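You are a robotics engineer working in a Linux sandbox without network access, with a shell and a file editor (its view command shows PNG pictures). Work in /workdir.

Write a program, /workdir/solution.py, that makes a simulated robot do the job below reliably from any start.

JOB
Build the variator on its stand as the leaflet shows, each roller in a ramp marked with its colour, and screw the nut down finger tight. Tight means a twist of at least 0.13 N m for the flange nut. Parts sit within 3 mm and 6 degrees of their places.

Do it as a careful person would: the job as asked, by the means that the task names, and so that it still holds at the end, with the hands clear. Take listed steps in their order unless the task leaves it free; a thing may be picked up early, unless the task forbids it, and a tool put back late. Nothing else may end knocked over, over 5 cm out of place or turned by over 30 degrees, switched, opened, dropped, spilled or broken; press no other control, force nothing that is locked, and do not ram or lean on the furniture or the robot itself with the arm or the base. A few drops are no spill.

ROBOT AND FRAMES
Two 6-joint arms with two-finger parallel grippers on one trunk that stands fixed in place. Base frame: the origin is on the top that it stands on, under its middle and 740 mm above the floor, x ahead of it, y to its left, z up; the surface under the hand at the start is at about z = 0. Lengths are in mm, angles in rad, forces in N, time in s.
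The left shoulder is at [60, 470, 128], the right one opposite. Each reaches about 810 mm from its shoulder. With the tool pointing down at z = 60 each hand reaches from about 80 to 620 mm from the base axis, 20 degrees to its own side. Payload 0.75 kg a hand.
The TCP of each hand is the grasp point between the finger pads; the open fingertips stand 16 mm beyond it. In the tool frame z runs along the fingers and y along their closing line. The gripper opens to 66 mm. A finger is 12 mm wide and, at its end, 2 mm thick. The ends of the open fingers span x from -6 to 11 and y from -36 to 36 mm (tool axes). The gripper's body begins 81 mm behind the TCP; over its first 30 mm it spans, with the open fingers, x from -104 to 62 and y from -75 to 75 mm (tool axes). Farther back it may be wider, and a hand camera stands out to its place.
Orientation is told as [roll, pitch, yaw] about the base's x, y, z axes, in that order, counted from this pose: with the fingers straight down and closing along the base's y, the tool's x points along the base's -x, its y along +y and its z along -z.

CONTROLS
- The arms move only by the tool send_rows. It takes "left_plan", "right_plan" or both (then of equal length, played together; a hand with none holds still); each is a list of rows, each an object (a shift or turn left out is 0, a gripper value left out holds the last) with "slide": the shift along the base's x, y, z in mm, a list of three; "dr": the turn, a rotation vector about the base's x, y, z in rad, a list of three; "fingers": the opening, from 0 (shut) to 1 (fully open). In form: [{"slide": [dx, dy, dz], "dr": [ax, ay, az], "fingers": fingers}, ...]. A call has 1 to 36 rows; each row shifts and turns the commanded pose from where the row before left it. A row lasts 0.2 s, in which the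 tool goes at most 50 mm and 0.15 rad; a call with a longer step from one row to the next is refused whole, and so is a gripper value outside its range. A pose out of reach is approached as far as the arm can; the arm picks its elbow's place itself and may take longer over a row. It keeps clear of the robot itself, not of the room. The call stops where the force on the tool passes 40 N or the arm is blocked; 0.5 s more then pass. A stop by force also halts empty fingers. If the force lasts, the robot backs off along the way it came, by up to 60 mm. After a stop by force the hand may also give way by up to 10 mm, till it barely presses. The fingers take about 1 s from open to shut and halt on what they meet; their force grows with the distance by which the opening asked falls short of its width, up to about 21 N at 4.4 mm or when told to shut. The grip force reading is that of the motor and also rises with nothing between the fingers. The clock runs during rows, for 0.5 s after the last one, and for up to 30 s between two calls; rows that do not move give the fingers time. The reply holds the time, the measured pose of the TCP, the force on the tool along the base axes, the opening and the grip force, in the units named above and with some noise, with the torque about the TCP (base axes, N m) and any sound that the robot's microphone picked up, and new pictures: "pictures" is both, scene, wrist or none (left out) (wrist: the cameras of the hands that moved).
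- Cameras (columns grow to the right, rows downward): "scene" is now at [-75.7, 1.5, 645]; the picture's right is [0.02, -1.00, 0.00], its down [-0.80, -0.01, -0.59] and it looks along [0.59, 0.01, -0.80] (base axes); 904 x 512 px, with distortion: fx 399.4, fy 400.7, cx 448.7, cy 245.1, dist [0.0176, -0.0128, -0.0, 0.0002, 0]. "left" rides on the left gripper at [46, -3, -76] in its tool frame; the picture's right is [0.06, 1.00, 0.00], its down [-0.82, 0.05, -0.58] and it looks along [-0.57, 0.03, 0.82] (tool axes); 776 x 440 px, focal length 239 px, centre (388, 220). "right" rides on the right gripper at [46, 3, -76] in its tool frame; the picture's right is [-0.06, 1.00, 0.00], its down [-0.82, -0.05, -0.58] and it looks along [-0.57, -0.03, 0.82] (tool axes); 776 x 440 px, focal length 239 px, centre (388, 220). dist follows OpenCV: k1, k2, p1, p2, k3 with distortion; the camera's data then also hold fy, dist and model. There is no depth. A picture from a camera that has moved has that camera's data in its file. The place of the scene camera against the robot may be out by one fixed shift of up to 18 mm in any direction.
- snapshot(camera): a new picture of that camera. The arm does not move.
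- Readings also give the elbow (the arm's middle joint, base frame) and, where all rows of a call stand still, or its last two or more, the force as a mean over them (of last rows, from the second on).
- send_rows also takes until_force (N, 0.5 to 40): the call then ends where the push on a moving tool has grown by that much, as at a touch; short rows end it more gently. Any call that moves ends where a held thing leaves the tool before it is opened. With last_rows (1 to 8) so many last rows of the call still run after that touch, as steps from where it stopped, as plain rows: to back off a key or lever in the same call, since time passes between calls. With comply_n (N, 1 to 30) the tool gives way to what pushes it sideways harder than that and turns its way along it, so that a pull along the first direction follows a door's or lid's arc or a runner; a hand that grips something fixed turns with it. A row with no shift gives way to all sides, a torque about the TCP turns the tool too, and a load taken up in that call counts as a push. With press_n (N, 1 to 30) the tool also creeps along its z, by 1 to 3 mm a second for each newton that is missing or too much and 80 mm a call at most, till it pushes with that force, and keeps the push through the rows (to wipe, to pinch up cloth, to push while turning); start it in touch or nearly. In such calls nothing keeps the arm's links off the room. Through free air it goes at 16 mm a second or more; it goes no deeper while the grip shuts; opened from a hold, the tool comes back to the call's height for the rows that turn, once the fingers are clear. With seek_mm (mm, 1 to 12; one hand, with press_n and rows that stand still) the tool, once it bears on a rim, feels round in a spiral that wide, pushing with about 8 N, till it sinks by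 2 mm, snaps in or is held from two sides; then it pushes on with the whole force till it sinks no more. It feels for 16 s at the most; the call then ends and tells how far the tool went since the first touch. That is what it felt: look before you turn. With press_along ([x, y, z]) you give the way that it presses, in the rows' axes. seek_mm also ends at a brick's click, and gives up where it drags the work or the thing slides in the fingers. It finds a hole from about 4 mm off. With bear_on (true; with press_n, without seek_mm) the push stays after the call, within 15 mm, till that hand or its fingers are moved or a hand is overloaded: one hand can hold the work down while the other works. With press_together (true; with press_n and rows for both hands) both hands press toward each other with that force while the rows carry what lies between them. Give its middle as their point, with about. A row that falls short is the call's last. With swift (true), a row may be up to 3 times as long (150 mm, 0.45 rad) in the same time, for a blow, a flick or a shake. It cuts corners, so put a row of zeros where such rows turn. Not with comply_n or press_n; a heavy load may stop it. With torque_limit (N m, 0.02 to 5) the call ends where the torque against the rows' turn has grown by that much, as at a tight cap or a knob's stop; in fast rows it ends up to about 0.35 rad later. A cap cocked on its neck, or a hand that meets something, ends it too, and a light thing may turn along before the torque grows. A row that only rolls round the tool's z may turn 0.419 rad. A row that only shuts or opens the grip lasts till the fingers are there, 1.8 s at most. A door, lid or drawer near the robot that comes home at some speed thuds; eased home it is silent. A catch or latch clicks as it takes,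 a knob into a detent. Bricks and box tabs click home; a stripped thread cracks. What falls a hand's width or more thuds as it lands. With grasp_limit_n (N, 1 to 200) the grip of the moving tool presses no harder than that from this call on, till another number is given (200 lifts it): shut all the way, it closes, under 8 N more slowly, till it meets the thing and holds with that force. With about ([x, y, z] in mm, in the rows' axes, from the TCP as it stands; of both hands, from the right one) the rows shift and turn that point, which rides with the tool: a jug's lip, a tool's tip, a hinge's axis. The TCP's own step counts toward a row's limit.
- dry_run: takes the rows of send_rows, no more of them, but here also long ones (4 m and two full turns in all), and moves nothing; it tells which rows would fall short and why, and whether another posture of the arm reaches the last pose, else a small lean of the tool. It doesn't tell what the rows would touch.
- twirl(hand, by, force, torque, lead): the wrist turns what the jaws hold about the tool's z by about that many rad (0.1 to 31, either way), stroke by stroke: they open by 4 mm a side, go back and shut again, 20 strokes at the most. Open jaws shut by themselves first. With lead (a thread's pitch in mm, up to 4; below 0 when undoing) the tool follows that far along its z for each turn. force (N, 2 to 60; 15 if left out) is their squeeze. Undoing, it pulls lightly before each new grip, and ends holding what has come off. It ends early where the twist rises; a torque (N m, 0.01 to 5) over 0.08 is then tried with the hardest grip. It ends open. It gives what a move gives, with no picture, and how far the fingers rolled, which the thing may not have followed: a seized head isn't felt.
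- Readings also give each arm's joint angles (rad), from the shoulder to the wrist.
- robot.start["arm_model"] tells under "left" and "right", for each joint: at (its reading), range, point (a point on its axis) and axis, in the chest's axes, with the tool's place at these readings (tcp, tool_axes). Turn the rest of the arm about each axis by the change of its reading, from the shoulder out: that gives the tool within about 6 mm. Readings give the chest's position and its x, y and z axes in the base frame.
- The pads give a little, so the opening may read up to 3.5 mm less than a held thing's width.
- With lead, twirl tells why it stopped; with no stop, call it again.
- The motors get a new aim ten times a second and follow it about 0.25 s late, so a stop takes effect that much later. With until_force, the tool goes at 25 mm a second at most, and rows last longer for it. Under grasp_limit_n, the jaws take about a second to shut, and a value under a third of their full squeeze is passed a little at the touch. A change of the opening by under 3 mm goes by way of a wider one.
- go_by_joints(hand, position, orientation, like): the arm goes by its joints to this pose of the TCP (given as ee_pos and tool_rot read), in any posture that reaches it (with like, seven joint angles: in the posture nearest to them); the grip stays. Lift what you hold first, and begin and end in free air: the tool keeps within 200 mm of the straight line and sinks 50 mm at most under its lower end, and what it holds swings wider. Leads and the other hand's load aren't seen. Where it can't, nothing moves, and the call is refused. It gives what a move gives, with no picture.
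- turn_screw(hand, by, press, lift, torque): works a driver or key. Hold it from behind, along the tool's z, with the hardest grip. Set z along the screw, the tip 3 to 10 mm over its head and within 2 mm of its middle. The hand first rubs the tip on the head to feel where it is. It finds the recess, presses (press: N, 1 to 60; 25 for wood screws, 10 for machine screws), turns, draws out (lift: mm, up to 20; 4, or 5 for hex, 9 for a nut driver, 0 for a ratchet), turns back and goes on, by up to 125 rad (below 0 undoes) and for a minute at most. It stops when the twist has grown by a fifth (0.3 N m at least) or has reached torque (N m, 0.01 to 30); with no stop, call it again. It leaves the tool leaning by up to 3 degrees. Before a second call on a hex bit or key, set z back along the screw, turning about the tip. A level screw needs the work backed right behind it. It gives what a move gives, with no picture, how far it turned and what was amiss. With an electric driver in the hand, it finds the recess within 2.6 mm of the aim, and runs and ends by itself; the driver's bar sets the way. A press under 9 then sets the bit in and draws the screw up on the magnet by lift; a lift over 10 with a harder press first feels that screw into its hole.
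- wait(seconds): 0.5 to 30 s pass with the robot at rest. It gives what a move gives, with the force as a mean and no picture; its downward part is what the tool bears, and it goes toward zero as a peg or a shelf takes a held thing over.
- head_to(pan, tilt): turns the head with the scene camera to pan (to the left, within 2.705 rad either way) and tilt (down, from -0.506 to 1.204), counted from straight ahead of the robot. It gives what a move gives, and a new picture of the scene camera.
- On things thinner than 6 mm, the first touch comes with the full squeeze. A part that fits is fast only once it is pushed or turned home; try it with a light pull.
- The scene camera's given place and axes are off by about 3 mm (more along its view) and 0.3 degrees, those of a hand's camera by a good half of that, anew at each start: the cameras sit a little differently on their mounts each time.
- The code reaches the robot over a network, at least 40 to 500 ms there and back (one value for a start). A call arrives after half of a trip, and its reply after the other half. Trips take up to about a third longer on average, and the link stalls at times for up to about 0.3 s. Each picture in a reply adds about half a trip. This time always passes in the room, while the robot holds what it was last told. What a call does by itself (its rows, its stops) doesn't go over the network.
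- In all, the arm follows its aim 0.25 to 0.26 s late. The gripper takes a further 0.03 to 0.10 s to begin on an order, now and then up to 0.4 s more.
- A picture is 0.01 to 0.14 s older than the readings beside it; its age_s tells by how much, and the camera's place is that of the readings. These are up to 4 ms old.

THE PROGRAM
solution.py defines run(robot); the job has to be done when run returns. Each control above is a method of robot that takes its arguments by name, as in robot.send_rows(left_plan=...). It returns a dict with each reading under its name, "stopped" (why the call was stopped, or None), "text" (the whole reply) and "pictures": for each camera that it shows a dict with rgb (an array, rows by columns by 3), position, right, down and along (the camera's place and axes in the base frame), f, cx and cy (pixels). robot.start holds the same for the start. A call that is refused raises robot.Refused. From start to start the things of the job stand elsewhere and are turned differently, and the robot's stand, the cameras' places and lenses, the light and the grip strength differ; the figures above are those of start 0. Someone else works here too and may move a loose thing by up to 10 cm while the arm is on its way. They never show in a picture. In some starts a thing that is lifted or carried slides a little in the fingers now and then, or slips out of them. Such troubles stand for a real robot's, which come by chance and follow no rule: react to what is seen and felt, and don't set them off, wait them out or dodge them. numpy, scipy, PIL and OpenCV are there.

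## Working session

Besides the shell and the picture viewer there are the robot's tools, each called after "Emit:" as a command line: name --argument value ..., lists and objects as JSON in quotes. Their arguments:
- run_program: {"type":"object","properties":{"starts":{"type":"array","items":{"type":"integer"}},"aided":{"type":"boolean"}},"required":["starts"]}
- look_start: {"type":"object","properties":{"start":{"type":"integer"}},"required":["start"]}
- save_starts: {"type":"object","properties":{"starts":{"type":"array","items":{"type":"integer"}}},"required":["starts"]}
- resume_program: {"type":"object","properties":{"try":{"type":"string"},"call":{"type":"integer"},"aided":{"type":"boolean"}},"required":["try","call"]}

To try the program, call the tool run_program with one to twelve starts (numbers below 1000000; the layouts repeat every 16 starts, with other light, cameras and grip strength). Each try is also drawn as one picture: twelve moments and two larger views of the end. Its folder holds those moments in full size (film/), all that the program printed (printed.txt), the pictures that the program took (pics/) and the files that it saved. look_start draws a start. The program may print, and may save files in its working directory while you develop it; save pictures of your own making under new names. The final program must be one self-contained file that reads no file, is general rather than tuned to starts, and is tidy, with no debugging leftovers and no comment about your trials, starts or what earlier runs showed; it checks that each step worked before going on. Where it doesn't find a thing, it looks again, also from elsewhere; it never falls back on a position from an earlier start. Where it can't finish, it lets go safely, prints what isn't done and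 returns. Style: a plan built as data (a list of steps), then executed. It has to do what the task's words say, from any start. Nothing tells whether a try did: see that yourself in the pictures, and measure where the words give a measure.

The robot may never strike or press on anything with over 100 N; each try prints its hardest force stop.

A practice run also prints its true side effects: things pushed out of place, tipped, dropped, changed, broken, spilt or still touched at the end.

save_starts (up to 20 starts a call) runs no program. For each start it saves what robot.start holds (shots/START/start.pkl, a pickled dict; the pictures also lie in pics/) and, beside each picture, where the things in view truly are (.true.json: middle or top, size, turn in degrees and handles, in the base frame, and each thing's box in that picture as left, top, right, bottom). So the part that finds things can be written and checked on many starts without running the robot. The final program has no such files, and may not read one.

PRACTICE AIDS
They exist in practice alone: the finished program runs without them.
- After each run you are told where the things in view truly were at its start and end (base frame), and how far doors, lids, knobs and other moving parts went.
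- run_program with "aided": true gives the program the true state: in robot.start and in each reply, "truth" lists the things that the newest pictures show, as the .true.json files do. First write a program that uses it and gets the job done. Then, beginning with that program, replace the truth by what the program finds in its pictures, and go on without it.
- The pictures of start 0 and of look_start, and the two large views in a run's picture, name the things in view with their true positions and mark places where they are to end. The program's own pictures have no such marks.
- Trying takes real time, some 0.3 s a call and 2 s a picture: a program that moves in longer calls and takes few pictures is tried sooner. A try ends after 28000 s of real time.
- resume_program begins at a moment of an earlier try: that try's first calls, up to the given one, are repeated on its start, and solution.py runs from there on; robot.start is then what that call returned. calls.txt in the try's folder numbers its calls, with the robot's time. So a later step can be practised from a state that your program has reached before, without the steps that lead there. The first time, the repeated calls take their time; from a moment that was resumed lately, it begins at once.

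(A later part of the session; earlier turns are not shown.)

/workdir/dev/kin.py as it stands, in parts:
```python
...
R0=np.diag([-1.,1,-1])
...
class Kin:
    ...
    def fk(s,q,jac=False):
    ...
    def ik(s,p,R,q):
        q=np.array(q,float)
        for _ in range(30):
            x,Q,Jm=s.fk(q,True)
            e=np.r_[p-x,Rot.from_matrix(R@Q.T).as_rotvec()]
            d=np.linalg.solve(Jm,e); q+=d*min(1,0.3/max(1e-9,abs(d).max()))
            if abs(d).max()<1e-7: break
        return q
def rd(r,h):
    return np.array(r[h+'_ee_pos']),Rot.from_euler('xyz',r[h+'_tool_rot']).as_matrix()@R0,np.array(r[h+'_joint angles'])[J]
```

```bash
cd /workdir; cat > dev/an1.py <<'EOF'
import sys,pickle; sys.path.insert(0,'dev')
from kin import *
np.set_printoptions(precision=1,suppress=True,linewidth=200)
st,L=pickle.load(open(sys.argv[1]+'/log.pkl','rb'))
K={h:Kin(st,h) for h in('left','right')}
for n,(tag,h,p,rpy,r) in enumerate(L):
    x,R,q=rd(r,h)
    qc=K[h].ik(p,Rot.from_euler('xyz',rpy).as_matrix()@R0,q)
    xf,Rf=K[h].fk(q)
    if n<16 or n%2==0: print(tag,r['t'],p,x-p,'dq',(q-qc)*1e3,'F',np.array(r[h+'_wrist_force']), 'fk',xf-x if n<3 else '')
EOF
python3 dev/an1.py runs/005_start2
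```

```text
a 3.0 [295. -60. 200.] [-3.2 -2.9 -2.6] dq [  3.9 -13.2  29.9  -2.7 -11.7   4.6] F [ -7.8 -14.4  -7.8] fk [ 0.1  0.  -0.1]
wait 4.2 [295. -60. 200.] [-2.7 -1.4 -2.4] dq [  3.9  -8.2  21.9  -3.7 -11.7   4.6] F [ -7.5 -14.4  -6.8] fk [ 0.6  0.  -0.3]
wait 5.4 [295. -60. 200.] [-2.6 -1.2 -2.2] dq [  5.9  -8.2  21.9  -3.7 -11.7   4.6] F [ -6.7 -13.6  -6.4] fk [-0.3  0.3 -0.5]
wait 6.6 [295. -60. 200.] [-2.6 -1.  -2. ] dq [  5.9  -8.2  19.9  -3.7 -11.7   6.6] F [ -6.  -12.   -5.1] fk 
down 7.9 [295. -60. 130.] [-2.4 -0.1  4.2] dq [  7.9 -11.1   5.3  -3.7   1.8   6.8] F [1.9 3.3 4.9] fk 
wait 9.0 [295. -60. 130.] [-2.5 -0.3  3.1] dq [  7.9 -11.1   6.3  -3.7  -2.2   6.8] F [1.6 3.1 5.9] fk 
wait 10.2 [295. -60. 130.] [-2.6 -0.4  2.7] dq [  7.9 -11.1   8.3  -5.7  -2.2   6.8] F [1.7 2.9 4.2] fk 
wait 11.5 [295. -60. 130.] [-3.1 -0.4  2.2] dq [  7.9 -11.1   8.3  -5.7  -3.2   6.8] F [1.2 1.2 3.9] fk 
up 12.8 [295. -60. 220.] [-2.7 -1.8 -4.4] dq [  5.9  -9.9  28.7  -5.7 -13.8   6.6] F [ -6.8 -15.1  -6.9] fk 
wait 14.0 [295. -60. 220.] [-2.5 -1.5 -2.5] dq [ 5.9 -7.9 21.7 -5.7 -8.8  6.6] F [ -8.3 -14.3  -9.3] fk 
wait 15.2 [295. -60. 220.] [-2.5 -1.3 -2.3] dq [ 5.9 -7.9 21.7 -5.7 -8.8  6.6] F [ -6.4 -13.4  -8. ] fk 
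wait 16.3 [295. -60. 220.] [-2.4 -1.1 -2.2] dq [ 5.9 -7.9 19.7 -5.7 -8.8  6.6] F [ -5.9 -11.9  -6.4] fk 
wait 17.5 [295. -60. 220.] [-2.4 -1.  -2. ] dq [ 5.9 -7.9 19.7 -5.7 -8.8  6.6] F [ -5.8 -10.1  -6.8] fk 
wait 23.2 [295. -60. 220.] [-2.5 -0.8 -1.7] dq [ 5.9 -6.9 16.7 -5.7 -6.8  6.6] F [-3.8 -8.3 -2.9] fk 
down 24.5 [295. -60. 150.] [-2.7  0.4 -2.2] dq [ 7.9  2.5  4.3 -5.7 -0.8  6.7] F [3.8 7.7 5.2] fk 
step0 25.6 [297. -60. 150.] [-3.7 -0.2 -3.6] dq [ 9.6 -1.2 16.2 -5.7 -5.9 10.4] F [-2.  -1.9 -0.6] fk 
step0 26.7 [299. -60. 150.] [-3.9 -1.4 -3.5] dq [ 8.2 -5.  20.2 -5.7 -8.1 10. ] F [ -8.2 -10.6  -3.9] fk 
step0 28.9 [303. -60. 150.] [-4.3 -1.7 -3.1] dq [  8.5 -10.6  27.3  -5.7 -10.7  10.3] F [ -8.9 -13.6  -5.4] fk 
step0 31.1 [307. -60. 150.] [-4.4 -2.  -2.6] dq [  8.7 -11.4  26.7  -5.7 -12.3  10.5] F [ -7.5 -14.2  -4.3] fk 
step0 33.2 [303. -60. 150.] [-1.3 -1.  -2.6] dq [ 4.5 -2.6 13.3 -5.7 -7.7  5.3] F [0.9 0.6 2.4] fk 
step0 35.4 [299. -60. 150.] [-0.8 -0.8 -4.9] dq [ 2.2  5.   8.2 -5.7 -3.1  3. ] F [5.4 8.5 4. ] fk 
step0 37.6 [295. -60. 150.] [-1.3 -0.7 -8.7] dq [ 3.9 12.5 10.3 -5.7 -3.8  4.7] F [ 6.9 10.9  3.7] fk 
step0 39.8 [291. -60. 150.] [ -1.4   0.3 -10.9] dq [ 5.6 19.8  5.8 -5.7 -3.5  4.4] F [ 6.6 13.   3.4] fk 
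step0 41.9 [287. -60. 150.] [ -0.7  -0.5 -13.6] dq [ 3.1 26.   6.5 -5.7 -2.4  3.9] F [ 9.1 14.7  1.8] fk 
step0 44.1 [283. -60. 150.] [ -0.8  -0.3 -15. ] dq [ 4.6 29.   4.4 -5.7 -2.4  5.4] F [ 8.5 15.   2.5] fk 
step0 46.2 [287. -60. 150.] [ -3.8  -1.  -14.7] dq [ 8.1 20.  18.5 -5.7 -6.4 10.9] F [ 2.4  5.1 -1.7] fk 
step0 48.4 [291. -60. 150.] [ -4.4  -1.7 -13.4] dq [  8.6  12.8  26.8  -5.7 -10.5  11.4] F [-3.5 -4.6 -5.6] fk 
step0 50.6 [295. -60. 150.] [ -4.3  -2.1 -10.1] dq [  8.9   4.5  27.3  -5.7 -10.8   9.7] F [-6.4 -8.7 -5.5] fk 
step1 52.8 [295. -56. 150.] [-2.  -2.9 -3.6] dq [  3.8  -8.5  24.   -5.7 -11.4   5.5] F [ -7.4 -13.   -4.3] fk 
step1 55.0 [295. -52. 150.] [-2.4 -2.9 -2.5] dq [  4.6  -9.7  25.1  -7.7 -10.3   3.4] F [ -7.4 -15.2  -5. ] fk 
step1 57.1 [295. -48. 150.] [-2.  -3.4 -2.3] dq [  3.6 -11.1  25.7  -7.7 -11.5   3.4] F [ -8.2 -14.8  -5.4] fk 
step1 59.3 [295. -52. 150.] [-2.   0.8 -2.4] dq [ 7.6  2.3  4.1 -7.7 -2.3  7.4] F [3.2 4.9 3.4] fk 
step1 61.4 [295. -56. 150.] [-2.4  1.  -9.5] dq [ 8.8 15.5  6.  -7.7 -4.4 11.5] F [ 6.3 11.8  3.9] fk 
step1 63.6 [295. -60. 150.] [ -2.3   0.6 -15.1] dq [ 7.9 28.5  6.3 -7.7 -3.8  9.7] F [ 8.8 16.3  2.3] fk 
step1 65.8 [295. -64. 150.] [ -3.1   0.8 -15.5] dq [10.2 29.3  7.1 -7.7 -3.4 11. ] F [ 8.7 16.   2.7] fk 
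step1 68.0 [295. -68. 150.] [ -2.8   0.8 -14.5] dq [ 9.5 27.9  6.3 -7.7 -1.2 11.3] F [ 9.1 16.1  3.3] fk 
step1 70.2 [295. -72. 150.] [ -2.9   1.  -15. ] dq [ 9.9 26.4  7.9 -7.7 -3.3 12.7] F [ 9.2 15.3  2.3] fk 
step1 72.3 [295. -68. 150.] [ -2.4  -2.4 -13. ] dq [  5.5  13.9  22.3  -7.7 -10.2   8.3] F [-4.3 -6.9 -6.8] fk 
step1 74.5 [295. -64. 150.] [-2.5 -3.  -8.1] dq [  5.2   1.3  26.1  -7.7 -12.4   4. ] F [ -6.1 -11.1  -5.8] fk 
step1 76.7 [295. -60. 150.] [-2.1 -3.5 -2.3] dq [  3.9 -11.5  25.3  -7.7 -10.8   2.7] F [ -7.8 -15.3  -5.2] fk 
step2 79.1 [295. -60. 154.] [-2.6 -2.5 -2.5] dq [ 5.9 -8.1 22.5 -7.7 -9.3  4.7] F [ -7.  -15.1  -5.7] fk 
step2 81.3 [295. -60. 158.] [-2.7 -2.7 -3.9] dq [  5.9  -6.9  26.   -7.7 -12.    4.7] F [ -7.9 -14.1  -5.3] fk 
step2 83.5 [295. -60. 162.] [-2.4 -2.2 -4.1] dq [  5.9  -5.9  21.7  -7.7 -10.8   4.7] F [ -7.7 -13.   -6.8] fk 
step2 85.6 [295. -60. 158.] [-1.9 -1.  -0.2] dq [ 5.9 -6.9 10.  -7.7 -3.   4.7] F [0.7 0.9 2.9] fk 
step2 87.8 [295. -60. 154.] [-2.2 -0.6  0.3] dq [ 5.9 -7.1  8.5 -7.7 -4.3  4.7] F [2.1 3.8 4.5] fk 
step2 90.0 [295. -60. 150.] [-2.  -0.7  1.6] dq [ 5.9 -8.5  6.3 -7.7 -1.8  4.7] F [2.5 3.2 5.6] fk 
step2 92.2 [295. -60. 146.] [-2.1 -0.8  1. ] dq [ 5.9 -8.1 11.4 -7.7 -3.3  4.7] F [3.1 4.4 4.7] fk 
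step2 94.4 [295. -60. 142.] [-1.8 -0.5  2.5] dq [ 5.9 -9.8  7.8 -7.7 -1.9  4.7] F [2.3 4.  6. ] fk 
step2 96.6 [295. -60. 138.] [-2.1 -0.5  2. ] dq [ 5.9 -9.8  9.4 -7.7 -3.6  4.8] F [2.7 3.9 5.4] fk 
step2 98.7 [295. -60. 142.] [-2.5 -1.2 -2.3] dq [  5.9  -7.8  19.8  -7.7 -11.9   4.7] F [-4.  -7.9 -2.3] fk 
step2 100.9 [295. -60. 146.] [-3.1 -2.2 -4.3] dq [  5.9  -6.1  23.4  -7.7 -10.3   4.7] F [ -7.7 -13.6  -5.9] fk 
step2 103.1 [295. -60. 150.] [-3.  -2.6 -5.5] dq [  5.9  -2.5  25.3  -7.7 -10.8   4.7] F [ -7.3 -11.9  -6.2] fk 
```

```bash
cd /workdir; cat > dev/an2.py <<'EOF'
import sys,pickle,glob; sys.path.insert(0,'dev')
from kin import *
np.set_printoptions(precision=3,suppress=True,linewidth=200)
for s in [0,1,2,3,16,17,35,63]:
    d=pickle.load(open(f'shots/{s}/start.pkl','rb'))
    o=[s]
    for h in('left','right'):
        p=d['pictures'][h]; x,R,q=rd(d,h)
        o+=[p['f'],p['cx'],p['cy'],p.get('dist'),p['rgb'].shape,R.T@(p['position']-x),R.T@p['along']]
    p=d['pictures']['scene']
    print(*o,p['f'],p['cx'],p['cy'],p.get('model'),p['rgb'].shape)
st,L=pickle.load(open('runs/005_start2/log.pkl','rb'))
K=Kin(st,'right'); D=[];T=[]
for tag,h,p,rpy,r in L:
    x,R,q=rd(r,h); q=K.ik(x,R,q)
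    qc=K.ik(p,Rot.from_euler('xyz',rpy).as_matrix()@R0,q)
    Jm=K.fk(q,True)[2]
    T.append(Jm.T@np.r_[np.array(r[h+'_wrist_force'])/1000,r[h+'_wrist_torque']]); D.append(q-qc)
D=np.array(D);T=np.array(T)
for j in range(6):
    c=np.polyfit(D[:,j],T[:,j],1); print(j,c,'zero at',-c[1]/c[0],'res',np.std(np.polyval(c,D[:,j])-T[:,j]),T[:,j].min(),T[:,j].max(),D[:,j].min(),D[:,j].max())
print(K.pt,K.ax,K.at,K.tcp)
EOF
python3 dev/an2.py
```

```text
0 239.0 388.0 220.0 None (440, 776, 3) [ 46.067  -2.694 -74.857] [-0.575  0.033  0.818] 239.0 388.0 220.0 None (440, 776, 3) [ 46.679   2.599 -75.194] [-0.574 -0.034  0.818] 399.4 448.7 245.1 radial (512, 904, 3)
1 239.0 388.0 220.0 None (440, 776, 3) [ 45.673  -2.5   -74.592] [-0.575  0.031  0.818] 239.0 388.0 220.0 None (440, 776, 3) [ 46.573   2.191 -75.377] [-0.574 -0.036  0.818] 347.1 448.7 245.1 radial (512, 904, 3)
2 239.0 388.0 220.0 None (440, 776, 3) [ 46.632  -2.908 -74.888] [-0.574  0.033  0.818] 239.0 388.0 220.0 None (440, 776, 3) [ 46.433   2.649 -75.499] [-0.575 -0.034  0.818] 408.9 448.7 245.1 radial (512, 904, 3)
3 239.0 388.0 220.0 None (440, 776, 3) [ 46.173  -2.351 -74.592] [-0.574  0.035  0.818] 239.0 388.0 220.0 None (440, 776, 3) [ 46.394   2.693 -75.483] [-0.573 -0.034  0.819] 338.2 448.7 245.1 radial (512, 904, 3)
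16 239.0 388.0 220.0 None (440, 776, 3) [ 46.729  -2.35  -75.095] [-0.575  0.033  0.817] 239.0 388.0 220.0 None (440, 776, 3) [ 45.983   2.873 -75.698] [-0.575 -0.036  0.817] 341.8 448.7 245.1 radial (512, 904, 3)
17 239.0 388.0 220.0 None (440, 776, 3) [ 46.81   -3.221 -74.414] [-0.573  0.035  0.819] 239.0 388.0 220.0 None (440, 776, 3) [ 46.22    3.116 -75.095] [-0.574 -0.034  0.818] 427.3 448.7 245.1 radial (512, 904, 3)
35 239.0 388.0 220.0 None (440, 776, 3) [ 46.479  -3.225 -75.288] [-0.575  0.035  0.817] 239.0 388.0 220.0 None (440, 776, 3) [ 46.345   2.845 -75.386] [-0.575 -0.035  0.818] 351.2 448.7 245.1 radial (512, 904, 3)
63 239.0 388.0 220.0 None (440, 776, 3) [ 47.267  -2.893 -74.478] [-0.575  0.034  0.818] 239.0 388.0 220.0 None (440, 776, 3) [ 46.272   3.114 -75.586] [-0.573 -0.035  0.819] 352.1 448.7 245.1 radial (512, 904, 3)
0 [69.379 -0.472] zero at 0.006807356213226758 res 0.27306365862208976 -0.7319700000000009 0.8284599999999986 0.002128070695199602 0.009739164004878287
1 [-26.253   0.328] zero at 0.012490284033680462 res 1.6055467011176456 -2.417125751423158 2.837492143581713 -0.01390447618043228 0.028528977496479035
2 [424.234  -6.045] zero at 0.014249473156397411 res 1.2676002176323906 -5.145818304956504 5.613272510516065 0.0027646383456352286 0.03102400998025212
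3 [-4.201 -0.021] zero at -0.004998899067651131 res 0.13568993490200398 -0.25756856041081466 0.40322019357519145 -0.00808397983124198 -0.002468875420615363
4 [-440.912   -2.605] zero at -0.0059092804807310976 res 1.2285806564011035 -3.374484760711963 3.2606729635402583 -0.015187743947767451 0.0014033032949947177
5 [ 8.381 -0.06 ] zero at 0.007180030749769181 res 0.020178395982458196 -0.08133315781241773 0.06257573266896119 0.0019267081221965299 0.012459535272136169
[[  60.  -470.    80. ]
 [  60.  -470.   128. ]
 [  82.3 -463.6  433. ]
 [ 267.6 -410.3  486.4]
 [ 360.2 -383.6  513.1]
 [ 359.  -383.7  408.4]] [[ 0.     0.     1.   ]
 [-0.277  0.961  0.   ]
 [-0.277  0.961  0.   ]
 [ 0.926  0.267  0.267]
 [-0.277  0.961  0.002]
 [-0.011 -0.001 -1.   ]] [ 0.28  -0.12   1.42   0.002  1.852  0.28 ] [ 358.  -383.8  313.4]
```

```bash
cd /workdir; cat > dev/an2.py <<'EOF'
import sys,pickle,glob; sys.path.insert(0,'dev')
from kin import *
np.set_printoptions(precision=3,suppress=True,linewidth=200)
st,L=pickle.load(open('runs/005_start2/log.pkl','rb'))
K=Kin(st,'right'); D=[];F=[];Js=[]
for tag,h,p,rpy,r in L:
    x,R,q=rd(r,h); q=K.ik(x,R,q)
    qc=K.ik(p,Rot.from_euler('xyz',rpy).as_matrix()@R0,q)
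    Jm=K.fk(q,True)[2].copy(); Jm[:3]/=1000; Js.append(Jm)
    F.append(np.r_[r[h+'_wrist_force'],r[h+'_wrist_torque']]); D.append(q-qc)
D=np.array(D);F=np.array(F);Js=np.array(Js)
T=np.einsum('nij,ni->nj',Js,F)
for j in range(6):
    c=np.polyfit(D[:,j],T[:,j],1); print(j,c,'zero at',-c[1]/c[0],'res',np.std(np.polyval(c,D[:,j])-T[:,j]),T[:,j].min(),T[:,j].max(),D[:,j].min(),D[:,j].max())
A=np.linalg.lstsq(np.c_[D,np.ones(len(D))],F,rcond=None)[0]
print(A.T, np.std(np.c_[D,np.ones(len(D))]@A-F,axis=0))
print(Js[20])
EOF
python3 dev/an2.py
```

```text
0 [69.379 -0.472] zero at 0.006807356213226756 res 0.2730636586220898 -0.7319700000000009 0.8284599999999986 0.002128070695199602 0.009739164004878287
1 [-26.253   0.328] zero at 0.012490284033680459 res 1.6055467011176456 -2.417125751423158 2.837492143581713 -0.01390447618043228 0.028528977496479035
2 [424.234  -6.045] zero at 0.014249473156397411 res 1.2676002176323904 -5.145818304956505 5.613272510516065 0.0027646383456352286 0.03102400998025212
3 [-4.201 -0.021] zero at -0.0049988990676511314 res 0.13568993490200407 -0.257568560410815 0.4032201935751917 -0.00808397983124198 -0.002468875420615363
4 [-440.912   -2.605] zero at -0.005909280480731096 res 1.2285806564011035 -3.374484760711963 3.2606729635402587 -0.015187743947767451 0.0014033032949947177
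5 [ 8.381 -0.06 ] zero at 0.007180030749769181 res 0.020178395982458196 -0.08133315781241772 0.06257573266896119 0.0019267081221965299 0.012459535272136169
[[  75.97   193.452 -548.97   105.011  -76.116 -144.926    8.13 ]
 [ 238.83   343.118 -896.072  102.523    1.124  -79.855   11.577]
 [  74.928  -47.236 -545.409 -343.023   -3.022  -56.737    5.457]
 [   7.08    -0.614   16.851    1.952  -23.199   -6.793   -0.393]
 [  -2.274    0.08    -9.086   16.689   14.481    3.742    0.359]
 [  -1.222   -0.069   -1.555   -2.289   -2.628   -7.685    0.055]] [1.379 2.293 1.616 0.084 0.048 0.019]
[[-0.408  0.01  -0.117 -0.171 -0.102 -0.   ]
 [ 0.243  0.017 -0.198  0.101 -0.172 -0.   ]
 [ 0.    -0.475 -0.298 -0.001  0.001  0.   ]
 [ 0.    -0.861 -0.861  0.506 -0.861  0.003]
 [ 0.     0.509  0.509  0.856  0.509 -0.005]
 [ 1.     0.     0.    -0.102 -0.005 -1.   ]]
```

```bash
cd /workdir
cat > solution.py <<'EOF'
import numpy as np, pickle, os, sys
from scipy.spatial.transform import Rotation as Rot
LOG=[]
def run(robot):
    cmd={h:[np.array(robot.start[h+'_ee_pos'],float),Rot.from_euler('xyz',robot.start[h+'_tool_rot'])] for h in('left','right')}
    def go(h,p,rpy=(0,0,0),tag='',still=2,step=35,pic='wrist',f=None):
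        p=np.array(p,float); R=Rot.from_euler('xyz',rpy)
        d=p-cmd[h][0]; w=(R*cmd[h][1].inv()).as_rotvec()
        n=int(max(1,np.ceil(np.linalg.norm(d)/step),np.ceil(np.linalg.norm(w)/0.14)))
        rows=[{'slide':list(d/n),'dr':list(w/n)} for _ in range(n)]+[{}]*still
        if f is not None: rows[0]['fingers']=f
        r=robot.send_rows(**{h+'_plan':rows},pictures=pic)
        cmd[h]=[p,R]
        if r['stopped']: print(tag,p,r['stopped'])
        LOG.append((tag,h,p,rpy,r))
        return r
    h='right'
    go('left',[300,300,220],pic='none')
    go(h,[300,-250,200],pic='none')
    S=np.array([295,-60,0.])
    for yaw in(0,0.52,1.05,1.57,-0.52):
        for z in (170,120):
            go(h,S+[0,0,z],(0,0,yaw))
        go(h,S+[15,15,122],(0,0,yaw))
        go(h,S+[-15,-15,125],(0,0,yaw))
    go(h,S+[0,0,130],(0,0,0),pic='none')
    go(h,S+[-55,0,100],(0,-0.6,0))
    go(h,S+[-60,0,70],(0,-0.6,0))
    go(h,S+[-60,0,140],(0,0,0),pic='none')
    go(h,S+[20,0,130],(0,0.5,0))
    go(h,S+[-20,-120,130],(0,0,1.57))
    go(h,S+[-20,-200,130],(0,0,1.57))
    go(h,S+[-120,0,130],(0,0,0.))
    go(h,S+[-100,-100,130],(0,0,0.8))
    go(h,S+[80,30,130],(0,-0.2,0.8))
    go(h,S+[0,0,130],(0,0,0))
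    for f in (0.75,0.5,0.25,0.1,0.0):
        go(h,S+[0,0,130],(0,0,0),f=f,still=5,tag='f')
    go(h,[300,-350,200],pic='none',f=1)
    h='left'
    go(h,[290,20,150],(0,0,0))
    go(h,[290,40,120],(0,0,-1.1))
    go(h,[270,100,120],(0,0,-1.5))
    go(h,[180,40,120],(0,0,-0.8))
    go(h,[290,-40,130],(0,-0.4,-1.1))
    for f in (0.5,0.0):
        go(h,[290,-40,130],(0,-0.4,-1.1),f=f,still=5,tag='f')
    pickle.dump((robot.start,LOG),open('log.pkl','wb'))
EOF
```

```text
(no output)
```

Emit:
run_program --starts '[2,5,12]' --aided true

```text
start 2: the program ran to its end; ended at 96 s after 46 calls; force stops 0; side effects: none; picture: runs/006_start2/film.png
truly, at the start (base frame, mm): steel sleeve middle [382.0, -94.0, 29.0], turned 41.0 degrees; variator pulley middle [401.0, 145.0, 24.0], turned -172.0 degrees; red roller middle [301.0, -195.0, 19.0], turned 0.0 degrees; green roller middle [246.0, -195.0, 19.0], turned 0.0 degrees; red roller middle [246.0, -257.0, 19.0], turned 0.0 degrees; green roller middle [301.0, -257.0, 19.0], turned 0.0 degrees; red roller middle [301.0, -319.0, 19.0], turned 0.0 degrees; green roller middle [246.0, -319.0, 19.0], turned 0.0 degrees; ramp plate middle [403.0, -306.0, 21.0], turned -54.0 degrees; flange nut middle [138.0, -128.0, 6.0], turned 4.0 degrees; brown shorts middle [365.0, 567.0, 38.0], its own corners (two of the hem, then the upper outer ends) [[376.0, 612.0, 5.0], [246.0, 603.0, 5.0], [247.0, 498.0, 10.0], [395.0, 473.0, 6.0]], the middle of its top edge [290.0, 546.0, 5.0], 18% lying open; small yellow tub middle [345.0, 560.0, 43.0], turned -90.0 degrees; variator stand middle [295.0, -60.0, 49.0], turned -90.0 degrees; variator parts board middle [340.0, -60.0, 7.0], turned -90.0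 degrees
truly, at the end (base frame, mm): steel sleeve middle [382.0, -94.0, 29.0], turned 41.0 degrees; variator pulley middle [401.0, 145.0, 24.0], turned -172.0 degrees; red roller middle [301.0, -195.0, 19.0], turned 0.0 degrees; green roller middle [246.0, -195.0, 19.0], turned 0.0 degrees; red roller middle [246.0, -257.0, 19.0], turned 0.0 degrees; green roller middle [301.0, -257.0, 19.0], turned 0.0 degrees; red roller middle [301.0, -319.0, 19.0], turned 0.0 degrees; green roller middle [246.0, -319.0, 19.0], turned 0.0 degrees; ramp plate middle [403.0, -306.0, 21.0], turned -54.0 degrees; flange nut middle [138.0, -128.0, 6.0], turned 4.0 degrees; variator stand middle [295.0, -60.0, 49.0], turned -90.0 degrees; variator parts board middle [340.0, -60.0, 7.0], turned -90.0 degrees; variator leaflet middle [613.0, -85.0, 133.0], turned -91.0 degrees

start 5: the program ran to its end; ended at 101 s after 46 calls; force stops 0; side effects: none; picture: runs/006_start5/film.png
truly, at the start (base frame, mm): steel sleeve middle [412.0, 72.0, 29.0], turned 121.0 degrees; variator pulley middle [267.0, 127.0, 24.0], turned 103.0 degrees; red roller middle [301.0, -195.0, 19.0], turned 0.0 degrees; green roller middle [246.0, -195.0, 19.0], turned 0.0 degrees; red roller middle [246.0, -257.0, 19.0], turned 0.0 degrees; green roller middle [301.0, -257.0, 19.0], turned 0.0 degrees; red roller middle [301.0, -319.0, 19.0], turned 0.0 degrees; green roller middle [246.0, -319.0, 19.0], turned 0.0 degrees; ramp plate middle [419.0, -247.0, 21.0], turned 151.0 degrees; flange nut middle [167.0, -123.0, 6.0], turned 12.0 degrees; brown shorts middle [365.0, 567.0, 38.0], its own corners (two of the hem, then the upper outer ends) [[376.0, 612.0, 5.0],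 [246.0, 603.0, 5.0], [247.0, 498.0, 10.0], [395.0, 473.0, 6.0]], the middle of its top edge [290.0, 546.0, 5.0], 18% lying open; small yellow tub middle [345.0, 560.0, 43.0], turned -90.0 degrees; variator stand middle [295.0, -60.0, 49.0], turned -90.0 degrees; variator parts board middle [340.0, -60.0, 7.0], turned -90.0 degrees
truly, at the end (base frame, mm): steel sleeve middle [412.0, 72.0, 29.0], turned 121.0 degrees; variator pulley middle [267.0, 127.0, 24.0], turned 103.0 degrees; red roller middle [301.0, -195.0, 19.0], turned 0.0 degrees; green roller middle [246.0, -195.0, 19.0], turned 0.0 degrees; red roller middle [246.0, -257.0, 19.0], turned 0.0 degrees; green roller middle [301.0, -257.0, 19.0], turned 0.0 degrees; red roller middle [301.0, -319.0, 19.0], turned 0.0 degrees; green roller middle [246.0, -319.0, 19.0], turned 0.0 degrees; ramp plate middle [419.0, -247.0, 21.0], turned 151.0 degrees; flange nut middle [167.0, -123.0, 6.0], turned 12.0 degrees; variator stand middle [295.0, -60.0, 49.0], turned -90.0 degrees; variator parts board middle [340.0, -60.0, 7.0], turned -90.0 degrees; variator leaflet middle [607.0, -50.0, 133.0], turned -91.0 degrees

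start 12: the program ran to its end; ended at 88 s after 46 calls; force stops 0; side effects: none; picture: runs/006_start12/film.png
truly, at the start (base frame, mm): steel sleeve middle [434.0, 17.0, 29.0], turned -40.0 degrees; variator pulley middle [256.0, 134.0, 24.0], turned 91.0 degrees; red roller middle [301.0, -195.0, 19.0], turned 0.0 degrees; green roller middle [246.0, -195.0, 19.0], turned 0.0 degrees; red roller middle [246.0, -257.0, 19.0], turned 0.0 degrees; green roller middle [301.0, -257.0, 19.0], turned 0.0 degrees; red roller middle [301.0, -319.0, 19.0], turned 0.0 degrees; green roller middle [246.0, -319.0, 19.0], turned 0.0 degrees; ramp plate middle [426.0, -126.0, 21.0], turned 73.0 degrees; flange nut middle [158.0, -211.0, 6.0], turned -16.0 degrees; brown shorts middle [366.0, 566.0, 38.0], its own corners (two of the hem, then the upper outer ends) [[376.0, 612.0, 5.0], [246.0, 603.0, 5.0], [248.0, 498.0, 10.0], [396.0, 473.0, 6.0]], the middle of its top edge [290.0, 546.0, 5.0], 18% lying open; small yellow tub middle [345.0, 560.0, 43.0], turned -90.0 degrees; variator stand middle [295.0, -60.0, 49.0], turned -90.0 degrees; variator parts board middle [340.0, -60.0, 7.0], turned -90.0 degrees
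truly, at the end (base frame, mm): steel sleeve middle [434.0, 17.0, 29.0], turned -40.0 degrees; variator pulley middle [256.0, 134.0, 24.0], turned 91.0 degrees; red roller middle [301.0, -195.0, 19.0], turned 0.0 degrees; green roller middle [246.0, -195.0, 19.0], turned 0.0 degrees; red roller middle [246.0, -257.0, 19.0], turned 0.0 degrees; green roller middle [301.0, -257.0, 19.0], turned 0.0 degrees; red roller middle [301.0, -319.0, 19.0], turned 0.0 degrees; green roller middle [246.0, -319.0, 19.0], turned 0.0 degrees; ramp plate middle [426.0, -126.0, 21.0], turned 73.0 degrees; flange nut middle [158.0, -211.0, 6.0], turned -16.0 degrees; variator stand middle [295.0, -60.0, 49.0], turned -90.0 degrees; variator parts board middle [340.0, -60.0, 7.0], turned -90.0 degrees; variator leaflet middle [615.0, -32.0, 133.0], turned -88.0 degrees
```

```bash
ls /workdir/runs
```

```text
002_start19
004_start2
005_start2
006_start12
006_start2
006_start5
```

```bash
cd /workdir; cat > dev/vis0.py <<'EOF'
import numpy as np, cv2
from scipy.spatial.transform import Rotation as Rot
from scipy.optimize import least_squares
class View:
    def __init__(s,pic):
        s.rgb=pic['rgb'].astype(np.float32)
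        s.R=Rot.from_matrix(np.array([pic['right'],pic['down'],pic['along']]).T).as_matrix()
        s.c=np.array(pic['position'],float); s.f=pic['f']; s.cx=pic['cx']; s.cy=pic['cy']
    def project(s,P):
        X=(P-s.c)@s.R
        return X[...,:2]/X[...,2:]*s.f+[s.cx-.5,s.cy-.5]
    def hit(s,uv,z):
        d=np.r_[(np.array(uv)-[s.cx-.5,s.cy-.5])/s.f,1]@s.R.T
        return s.c+d*(z-s.c[2])/d[2]
def profile(img,uv,n,half,step=0.5):
    s=np.arange(-half,half+1e-6,step); t=np.c_[-n[:,1],n[:,0]]
    o=0
    for k in(-1,0,1):
        p=uv[:,None]+n[:,None]*s[None,:,None]+t[:,None]*k
        o=o+cv2.remap(img,p[...,0].astype(np.float32),p[...,1].astype(np.float32),cv2.INTER_LINEAR,borderMode=cv2.BORDER_REPLICATE)
    return s,o/3
def peak(s,g):
    i=np.clip(g.argmax(1),1,g.shape[1]-2); k=np.arange(len(g))
    a,b,c=g[k,i-1],g[k,i],g[k,i+1]
    return s[i]+(s[1]-s[0])*np.clip(0.5*(a-c)/np.minimum(a-2*b+c,-1e-9),-1,1),b
def circle(r,z,n=90,a0=0,a1=2*np.pi):
    a=np.linspace(a0,a1,n,endpoint=False)
    return np.c_[r*np.cos(a),r*np.sin(a),np.full(n,z)]
def draw(v,curves,box=None,k=3,col=(255,0,255)):
    im=np.clip(v.rgb,0,255).astype(np.uint8)
    x0,y0,x1,y1=box or (0,0,im.shape[1],im.shape[0])
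    im=cv2.resize(im[y0:y1,x0:x1],None,fx=k,fy=k,interpolation=cv2.INTER_CUBIC)
    for P in curves:
        for u in (v.project(P)-[x0,y0]+.5)*k-.5:
            if np.all(abs(u)<1e4): cv2.circle(im,(int(round(u[0])),int(round(u[1]))),1 if k>3 else 0,col,-1)
    return im
def save(ims,cols,name='v/a.png'):
    h=max(i.shape[0] for i in ims); w=max(i.shape[1] for i in ims)
    W=np.zeros((h*((len(ims)+cols-1)//cols),w*cols,3),np.uint8)
    for n,i in enumerate(ims): W[(n//cols)*h:(n//cols)*h+i.shape[0],(n%cols)*w:(n%cols)*w+i.shape[1]]=i
    cv2.imwrite(name,W[...,::-1])
EOF
cat > dev/an3.py <<'EOF'
import sys,pickle; sys.path.insert(0,'dev')
from kin import *
from vis0 import *
np.set_printoptions(precision=1,suppress=True,linewidth=200)
S=np.array([295,-60,10.])
def fit_stand(v,H=12):
    b=np.log((v.rgb[...,2]+8)/(v.rgb[...,0]+8)).astype(np.float32)
    dark=cv2.dilate((v.rgb.max(2)<62).astype(np.uint8)&(b<0.25),np.ones((5,5),np.uint8))
    R0_,c0=v.R.copy(),v.c.copy()
    def setp(x): v.R=Rot.from_rotvec(x[3:]).as_matrix()@R0_; v.c=c0+x[:3]
    x=np.zeros(6)
    for half in(30,20,10,5,3,2):
        setp(x); P=[];T=[]
        for n,h,w in(((1,0,0),50,65),((-1,0,0),50,65),((0,1,0),65,50),((0,-1,0),65,50)):
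            n=np.array(n,float); t=np.cross([0,0,1],n)
            z=0 if (v.c-S)@n>h else H
            for k in np.linspace(-w+4,w-4,40): P.append(S+n*h+t*k+[0,0,z]); T.append(n)
        P=np.array(P);T=np.array(T)
        uv=v.project(P); t=v.project(P+np.cross([0,0,1],T))-uv; n=np.c_[t[:,1],-t[:,0]]; n/=np.linalg.norm(n,axis=1)[:,None]
        n*=np.sign(np.sum(n*(v.project(P+T)-uv),1))[:,None]
        s,p=profile(b,uv,n,half); d,g=peak(s,-np.gradient(p,axis=1)*2)
        e=uv+n*d[:,None]; ei=np.round(e).astype(int)
        ok=(g>0.12)&(ei[:,0]>2)&(ei[:,0]<773)&(ei[:,1]>2)&(ei[:,1]<437)
        ok[ok]&=dark[ei[ok,1],ei[ok,0]]==0
        def f(x):
            setp(x); return np.r_[np.sum((v.project(P[ok])-e[ok])*n[ok],1),x[:3]/40,x[3:]/0.2]
        r=least_squares(f,x,loss='cauchy',f_scale=max(half/5,.4),x_scale=[1,1,1,.01,.01,.01]); x=r.x
    setp(x)
    return x,np.median(abs(r.fun[:-6])),ok.sum()
if __name__=='__main__':
  out={}
  for run in sys.argv[1:]:
    st,L=pickle.load(open(run+'/log.pkl','rb')); out[run]=[]
    for k,(tag,h,p,rpy,r) in enumerate(L):
        if not r['pictures']: continue
        v=View(r['pictures'][h]); Rr,cr=v.R.copy(),v.c.copy()
        x,res,n=fit_stand(v)
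        xt,Rt,q=rd(r,h); dR=Rot.from_rotvec(x[3:]).as_matrix()
        tcp=v.c+dR@(xt-cr)
        out[run].append((k,h,q,xt,Rt,tcp,dR@Rt,res,n,v.R,v.c))
        if run==sys.argv[1]: print(k,h[0],p,rpy,'dtcp',tcp-xt,'drot',np.degrees(x[3:]),'res %.2f'%res,n)
  pickle.dump(out,open('dev/pnp.pkl','wb'))
EOF
python3 dev/an3.py runs/006_start2 runs/006_start5 runs/006_start12
```

```text
2 r [295. -60. 170.] (0, 0, 0) dtcp [ 3.2 -4.9 -5.2] drot [-3.2 -1.7  5.7] res 0.10 146
3 r [295. -60. 120.] (0, 0, 0) dtcp [ 3.6 -5.4 -5.3] drot [-3.3 -1.7  6. ] res 0.08 146
4 r [310. -45. 122.] (0, 0, 0) dtcp [ 3.1 -5.4 -5.2] drot [-3.1 -1.7  5.9] res 0.08 110
5 r [280. -75. 125.] (0, 0, 0) dtcp [ 2.4 -5.8 -5.3] drot [-3.1 -2.   6.2] res 0.10 130
6 r [295. -60. 170.] (0, 0, 0.52) dtcp [ 3.2 -5.9 -5.4] drot [-2.9 -1.9  5.6] res 0.07 160
7 r [295. -60. 120.] (0, 0, 0.52) dtcp [ 4.  -6.1 -5.4] drot [-3.1 -1.8  6. ] res 0.07 142
8 r [310. -45. 122.] (0, 0, 0.52) dtcp [ 3.4 -6.  -5.2] drot [-3.  -1.7  5.9] res 0.07 117
9 r [280. -75. 125.] (0, 0, 0.52) dtcp [ 3.5 -5.7 -5.2] drot [-3.2 -1.8  6.1] res 0.06 135
10 r [295. -60. 170.] (0, 0, 1.05) dtcp [ 3.7 -5.6 -5.4] drot [-3.  -1.8  5.6] res 0.07 149
11 r [295. -60. 120.] (0, 0, 1.05) dtcp [ 4.4 -5.9 -5.4] drot [-3.  -1.6  6. ] res 0.07 108
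12 r [310. -45. 122.] (0, 0, 1.05) dtcp [ 4.3 -5.6 -5.2] drot [-3.  -1.4  6. ] res 0.05 115
13 r [280. -75. 125.] (0, 0, 1.05) dtcp [ 4.4 -6.1 -5.3] drot [-2.9 -1.7  6.1] res 0.06 120
14 r [295. -60. 170.] (0, 0, 1.57) dtcp [ 4.2 -5.7 -5.2] drot [-2.9 -1.6  5.6] res 0.11 160
15 r [295. -60. 120.] (0, 0, 1.57) dtcp [ 4.9 -5.8 -5.3] drot [-2.9 -1.5  6. ] res 0.09 157
16 r [310. -45. 122.] (0, 0, 1.57) dtcp [ 5.  -5.4 -5.5] drot [-3.  -1.2  5.9] res 0.08 135
17 r [280. -75. 125.] (0, 0, 1.57) dtcp [ 4.6 -6.  -5.5] drot [-2.9 -1.5  6.1] res 0.11 147
18 r [295. -60. 170.] (0, 0, -0.52) dtcp [ 3.2 -4.  -5. ] drot [-3.4 -1.6  5.6] res 0.07 145
19 r [295. -60. 120.] (0, 0, -0.52) dtcp [ 3.6 -4.7 -5.3] drot [-3.5 -1.6  5.9] res 0.08 141
20 r [310. -45. 122.] (0, 0, -0.52) dtcp [ 3.5 -4.2 -5.5] drot [-3.6 -1.5  5.8] res 0.06 125
21 r [280. -75. 125.] (0, 0, -0.52) dtcp [ 3.1 -5.2 -5.3] drot [-3.2 -1.7  6.1] res 0.10 131
23 r [240. -60. 100.] (0, -0.6, 0) dtcp [ 4.9 -1.7 -1.2] drot [-5.1 -2.9  4.9] res 0.07 101
24 r [235. -60.  70.] (0, -0.6, 0) dtcp [ 5.1 -1.8 -1.3] drot [-5.  -3.   4.9] res 0.06 81
26 r [315. -60. 130.] (0, 0.5, 0) dtcp [ 1.8 -5.6 -6.4] drot [-0.8 -1.   5.6] res 0.09 112
27 r [ 275. -180.  130.] (0, 0, 1.57) dtcp [  5.5 -10.4  -5.5] drot [-2.1 -0.9  6.5] res 0.08 110
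28 r [ 275. -260.  130.] (0, 0, 1.57) dtcp [  5.4 -12.3  -5.3] drot [-2.2 -0.2  6.6] res 0.08 113
29 r [175. -60. 130.] (0, 0, 0.0) dtcp [ 2.2 -5.1 -6.8] drot [-3.1 -2.9  6. ] res 0.04 115
30 r [ 195. -160.  130.] (0, 0, 0.8) dtcp [ 0.7 -4.5 -3.1] drot [-3.9 -2.4  5.5] res 0.04 73
31 r [375. -30. 130.] (0, -0.2, 0.8) dtcp [0. 0. 0.] drot [0. 0. 0.] res nan 0
32 r [295. -60. 130.] (0, 0, 0) dtcp [ 3.3 -5.5 -5.4] drot [-3.2 -1.6  6. ] res 0.08 140
33 r [295. -60. 130.] (0, 0, 0) dtcp [ 3.2 -5.2 -5.4] drot [-3.2 -1.6  6. ] res 0.09 136
34 r [295. -60. 130.] (0, 0, 0) dtcp [ 3.3 -5.4 -5.4] drot [-3.1 -1.6  6. ] res 0.09 128
35 r [295. -60. 130.] (0, 0, 0) dtcp [ 3.5 -6.4 -5.3] drot [-2.6 -1.7  6. ] res 0.10 126
36 r [295. -60. 130.] (0, 0, 0) dtcp [ 3.3 -5.2 -5.2] drot [-3.3 -1.7  6. ] res 0.08 124
37 r [295. -60. 130.] (0, 0, 0) dtcp [ 3.3 -5.5 -5.3] drot [-3.2 -1.7  6. ] res 0.09 126
39 l [290.  20. 150.] (0, 0, 0) dtcp [ 3.7  6.2 -0.5] drot [ 1.8 -0.3 -0.1] res 0.07 97
40 l [290.  40. 120.] (0, 0, -1.1) dtcp [ 4.7  4.  -1.2] drot [ 1.9 -0.  -0.4] res 0.08 66
41 l [270. 100. 120.] (0, 0, -1.5) dtcp [4.3 5.  0.1] drot [ 1.9  0.2 -0.5] res 0.07 113
42 l [180.  40. 120.] (0, 0, -0.8) dtcp [ 3.2  4.5 -0.4] drot [ 2.  -1.  -0.3] res 0.05 72
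43 l [290. -40. 130.] (0, -0.4, -1.1) dtcp [ 5.3  6.7 -2.3] drot [ 1.2  0.6 -0.5] res 0.11 113
44 l [290. -40. 130.] (0, -0.4, -1.1) dtcp [ 5.3  6.1 -2.1] drot [ 1.2  0.6 -0.4] res 0.12 113
45 l [290. -40. 130.] (0, -0.4, -1.1) dtcp [ 5.3  6.1 -2.2] drot [ 1.2  0.5 -0.4] res 0.08 108
numpy/_core/fromnumeric.py:3860: RuntimeWarning: Mean of empty slice.
  return _methods._mean(a, axis=axis, dtype=dtype,
numpy/_core/_methods.py:144: RuntimeWarning: invalid value encountered in scalar divide
  ret = ret.dtype.type(ret / rcount)
```

```bash
cd /workdir; cat > dev/an4.py <<'EOF'
import sys,pickle; sys.path.insert(0,'dev')
from kin import *
from scipy.optimize import least_squares
np.set_printoptions(precision=1,suppress=True,linewidth=200)
out=pickle.load(open('dev/pnp.pkl','rb'))
for run,D in out.items():
    st,L=pickle.load(open(run+'/log.pkl','rb'))
    for h in('right','left'):
        K=Kin(st,h)
        d=[e for e in D if e[1]==h and e[8]>70 and e[7]<0.2]
        qs=[K.ik(e[3],e[4],e[2]) for e in d]
        print(run,h,'first: dtcp',d[0][5]-d[0][3],'drot',np.degrees(Rot.from_matrix(d[0][6]@d[0][4].T).as_rotvec()))
        if h=='left': continue
        for mode in (0,1,2):
            def f(x):
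                o=[]
                for e,q in zip(d,qs):
                    p,R,Jm=K.fk(q,True)
                    g=Jm[2]/1000
                    p,R=K.fk(q+x[:6]+(np.r_[0,x[15:17],0,x[17],0]*g if mode>0 else 0))
                    p=p+R@x[6:9]+x[12:15]; R=R@Rot.from_rotvec(x[9:12]).as_matrix()
                    if mode>1: R=Rot.from_rotvec(x[18:21]).as_matrix()@R
                    o.append(np.r_[p-e[5],np.degrees(Rot.from_matrix(R@e[6].T).as_rotvec())*2])
                return np.r_[np.ravel(o),x[:6]/.3,x[6:9]/10,x[9:12]/.01,x[12:15]/30,x[15:18]/0.2,x[18:]/0.2]
            r=least_squares(f,np.zeros(21),loss='soft_l1',f_scale=.5); x=r.x
            res=r.fun[:6*len(d)].reshape(-1,6)*[1,1,1,.5,.5,.5]
            with np.printoptions(precision=2): print(mode,'jo',np.degrees(x[:6]),'tool',x[6:9],np.degrees(x[9:12]),'base',x[12:15],'flex',x[15:18],np.degrees(x[18:]),'\n    rms',res.std(0),'max',abs(res).max(0))
EOF
python3 dev/an4.py
```

```text
runs/006_start2 right first: dtcp [ 3.2 -4.9 -5.2] drot [-3.2 -1.7  5.7]
0 jo [ 0.72  0.14  0.29 -2.82  1.52 -4.75] tool [ 1.24 -0.49 -1.3 ] [ 0.14 -0.38 -0.  ] base [ 4.23  2.65 -4.53] flex [0. 0. 0.] [0. 0. 0.] 
    rms [1.15 1.21 0.48 0.3  0.19 0.16] max [5.23 5.12 1.85 1.13 0.61 0.9 ]
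1 jo [ 0.81  1.23 -0.03 -2.8   1.42 -4.66] tool [ 1.24 -0.41 -0.59] [ 0.16 -0.39 -0.  ] base [ 4.2   0.94 -2.06] flex [ 0.03 -0.    0.02] [0. 0. 0.] 
    rms [1.11 1.18 0.48 0.3  0.19 0.17] max [5.3  4.98 2.17 0.95 0.68 0.89]
2 jo [ 0.7   2.03 -0.49 -2.22  1.44 -4.72] tool [ 1.11 -0.37  0.33] [ 0.04 -0.27 -0.  ] base [ 4.21 -1.03  0.5 ] flex [ 0.04 -0.01 -0.02] [-0.28 -0.7   0.17] 
    rms [1.02 1.24 0.45 0.28 0.21 0.15] max [4.97 5.49 1.84 0.85 0.71 0.78]
runs/006_start2 left first: dtcp [ 3.7  6.2 -0.5] drot [ 1.8 -0.3 -0.1]
runs/006_start5 right first: dtcp [-4.2 -0.9  2.8] drot [ 2.3  1.5 -2.8]
0 jo [-1.05  0.1  -1.09  2.79  0.1   1.61] tool [ 0.32 -1.43 -1.68] [-0.27 -0.32  0.  ] base [-4.55 -3.5  -4.09] flex [0. 0. 0.] [0. 0. 0.] 
    rms [0.64 1.6  0.74 0.46 0.18 0.08] max [2.32 6.57 3.37 2.21 0.41 0.25]
1 jo [-1.07  1.76 -1.57  2.81 -0.05  1.58] tool [ 0.26 -1.38 -0.63] [-0.25 -0.34  0.  ] base [-5.56 -4.95 -0.95] flex [ 0.05 -0.01 -0.03] [0. 0. 0.] 
    rms [0.62 1.59 0.55 0.47 0.17 0.08] max [2.43 6.54 2.16 2.2  0.43 0.26]
2 jo [-0.81  1.29 -1.33  2.25 -0.06  1.31] tool [ 0.29 -1.4  -1.54] [-0.19 -0.38  0.  ] base [-4.47 -3.57 -2.19] flex [ 0.04 -0.02  0.02] [ 0.39  0.51 -0.62] 
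    rms [0.62 1.53 0.4  0.48 0.16 0.07] max [2.27 6.1  1.81 2.23 0.47 0.18]
runs/006_start5 left first: dtcp [-3.8  3.2 -0.9] drot [-1.5  3.4  3.5]
runs/006_start12 right first: dtcp [ 2.6 -5.5 -3.9] drot [-1.2  0.7 -2.3]
0 jo [-0.14  0.02 -0.04  0.37  1.56  2.15] tool [-0.34 -0.36  0.87] [ 0.13 -0.29  0.  ] base [ 5.47 -0.28 -3.55] flex [0. 0. 0.] [0. 0. 0.] 
    rms [0.55 1.41 0.6  0.23 0.12 0.07] max [2.22 7.25 2.52 0.93 0.3  0.27]
1 jo [-0.13  1.06 -0.42  0.37  1.45  2.17] tool [-0.37 -0.29  1.56] [ 0.14 -0.3   0.  ] base [ 4.96 -1.38 -1.39] flex [ 0.03 -0.01  0.02] [0. 0. 0.] 
    rms [0.5  1.4  0.59 0.25 0.11 0.08] max [2.02 7.18 2.47 1.1  0.28 0.28]
2 jo [-0.04  0.67 -0.26  0.37  1.44  1.91] tool [-0.38 -0.29  1.45] [ 0.11 -0.29  0.  ] base [ 5.63 -1.56 -2.65] flex [ 0.02 -0.01  0.02] [-0.14  0.04 -0.34] 
    rms [0.51 1.39 0.58 0.25 0.11 0.08] max [2.06 7.14 2.54 1.1  0.29 0.28]
runs/006_start12 left first: dtcp [-8.3 -6.   0.2] drot [-2.  -0.6 -0.2]
```

```bash
cd /workdir; cat > dev/an5.py <<'EOF'
import sys,pickle; sys.path.insert(0,'dev')
from an3 import *
out=pickle.load(open('dev/pnp.pkl','rb'))
run='runs/006_start2'
st,L=pickle.load(open(run+'/log.pkl','rb'))
D={e[0]:e for e in out[run]}
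ims=[]
for k,box in((24,(250,20,550,320)),(27,(250,60,550,360)),(26,(230,20,530,320)),(28,(260,110,560,410))):
    v=View(L[k][4]['pictures']['right']); v.R,v.c=D[k][9:11]
    t=np.linspace(-1,1,40)[:,None]
    cs=[S+np.array(a)+t*np.array(b)+[0,0,z] for z in(0,12) for a,b in(((50,0,0),(0,65,0)),((-50,0,0),(0,65,0)),((0,65,0),(50,0,0)),((0,-65,0),(50,0,0)))]
    cs+=[S+circle(22,20,60),S+circle(14,20,40),S+circle(6,78,20),S+circle(7.5,62,20)]
    ims.append(draw(v,cs,box,3))
save(ims,2)
EOF
python3 dev/an5.py
```

```text
(no output)
```

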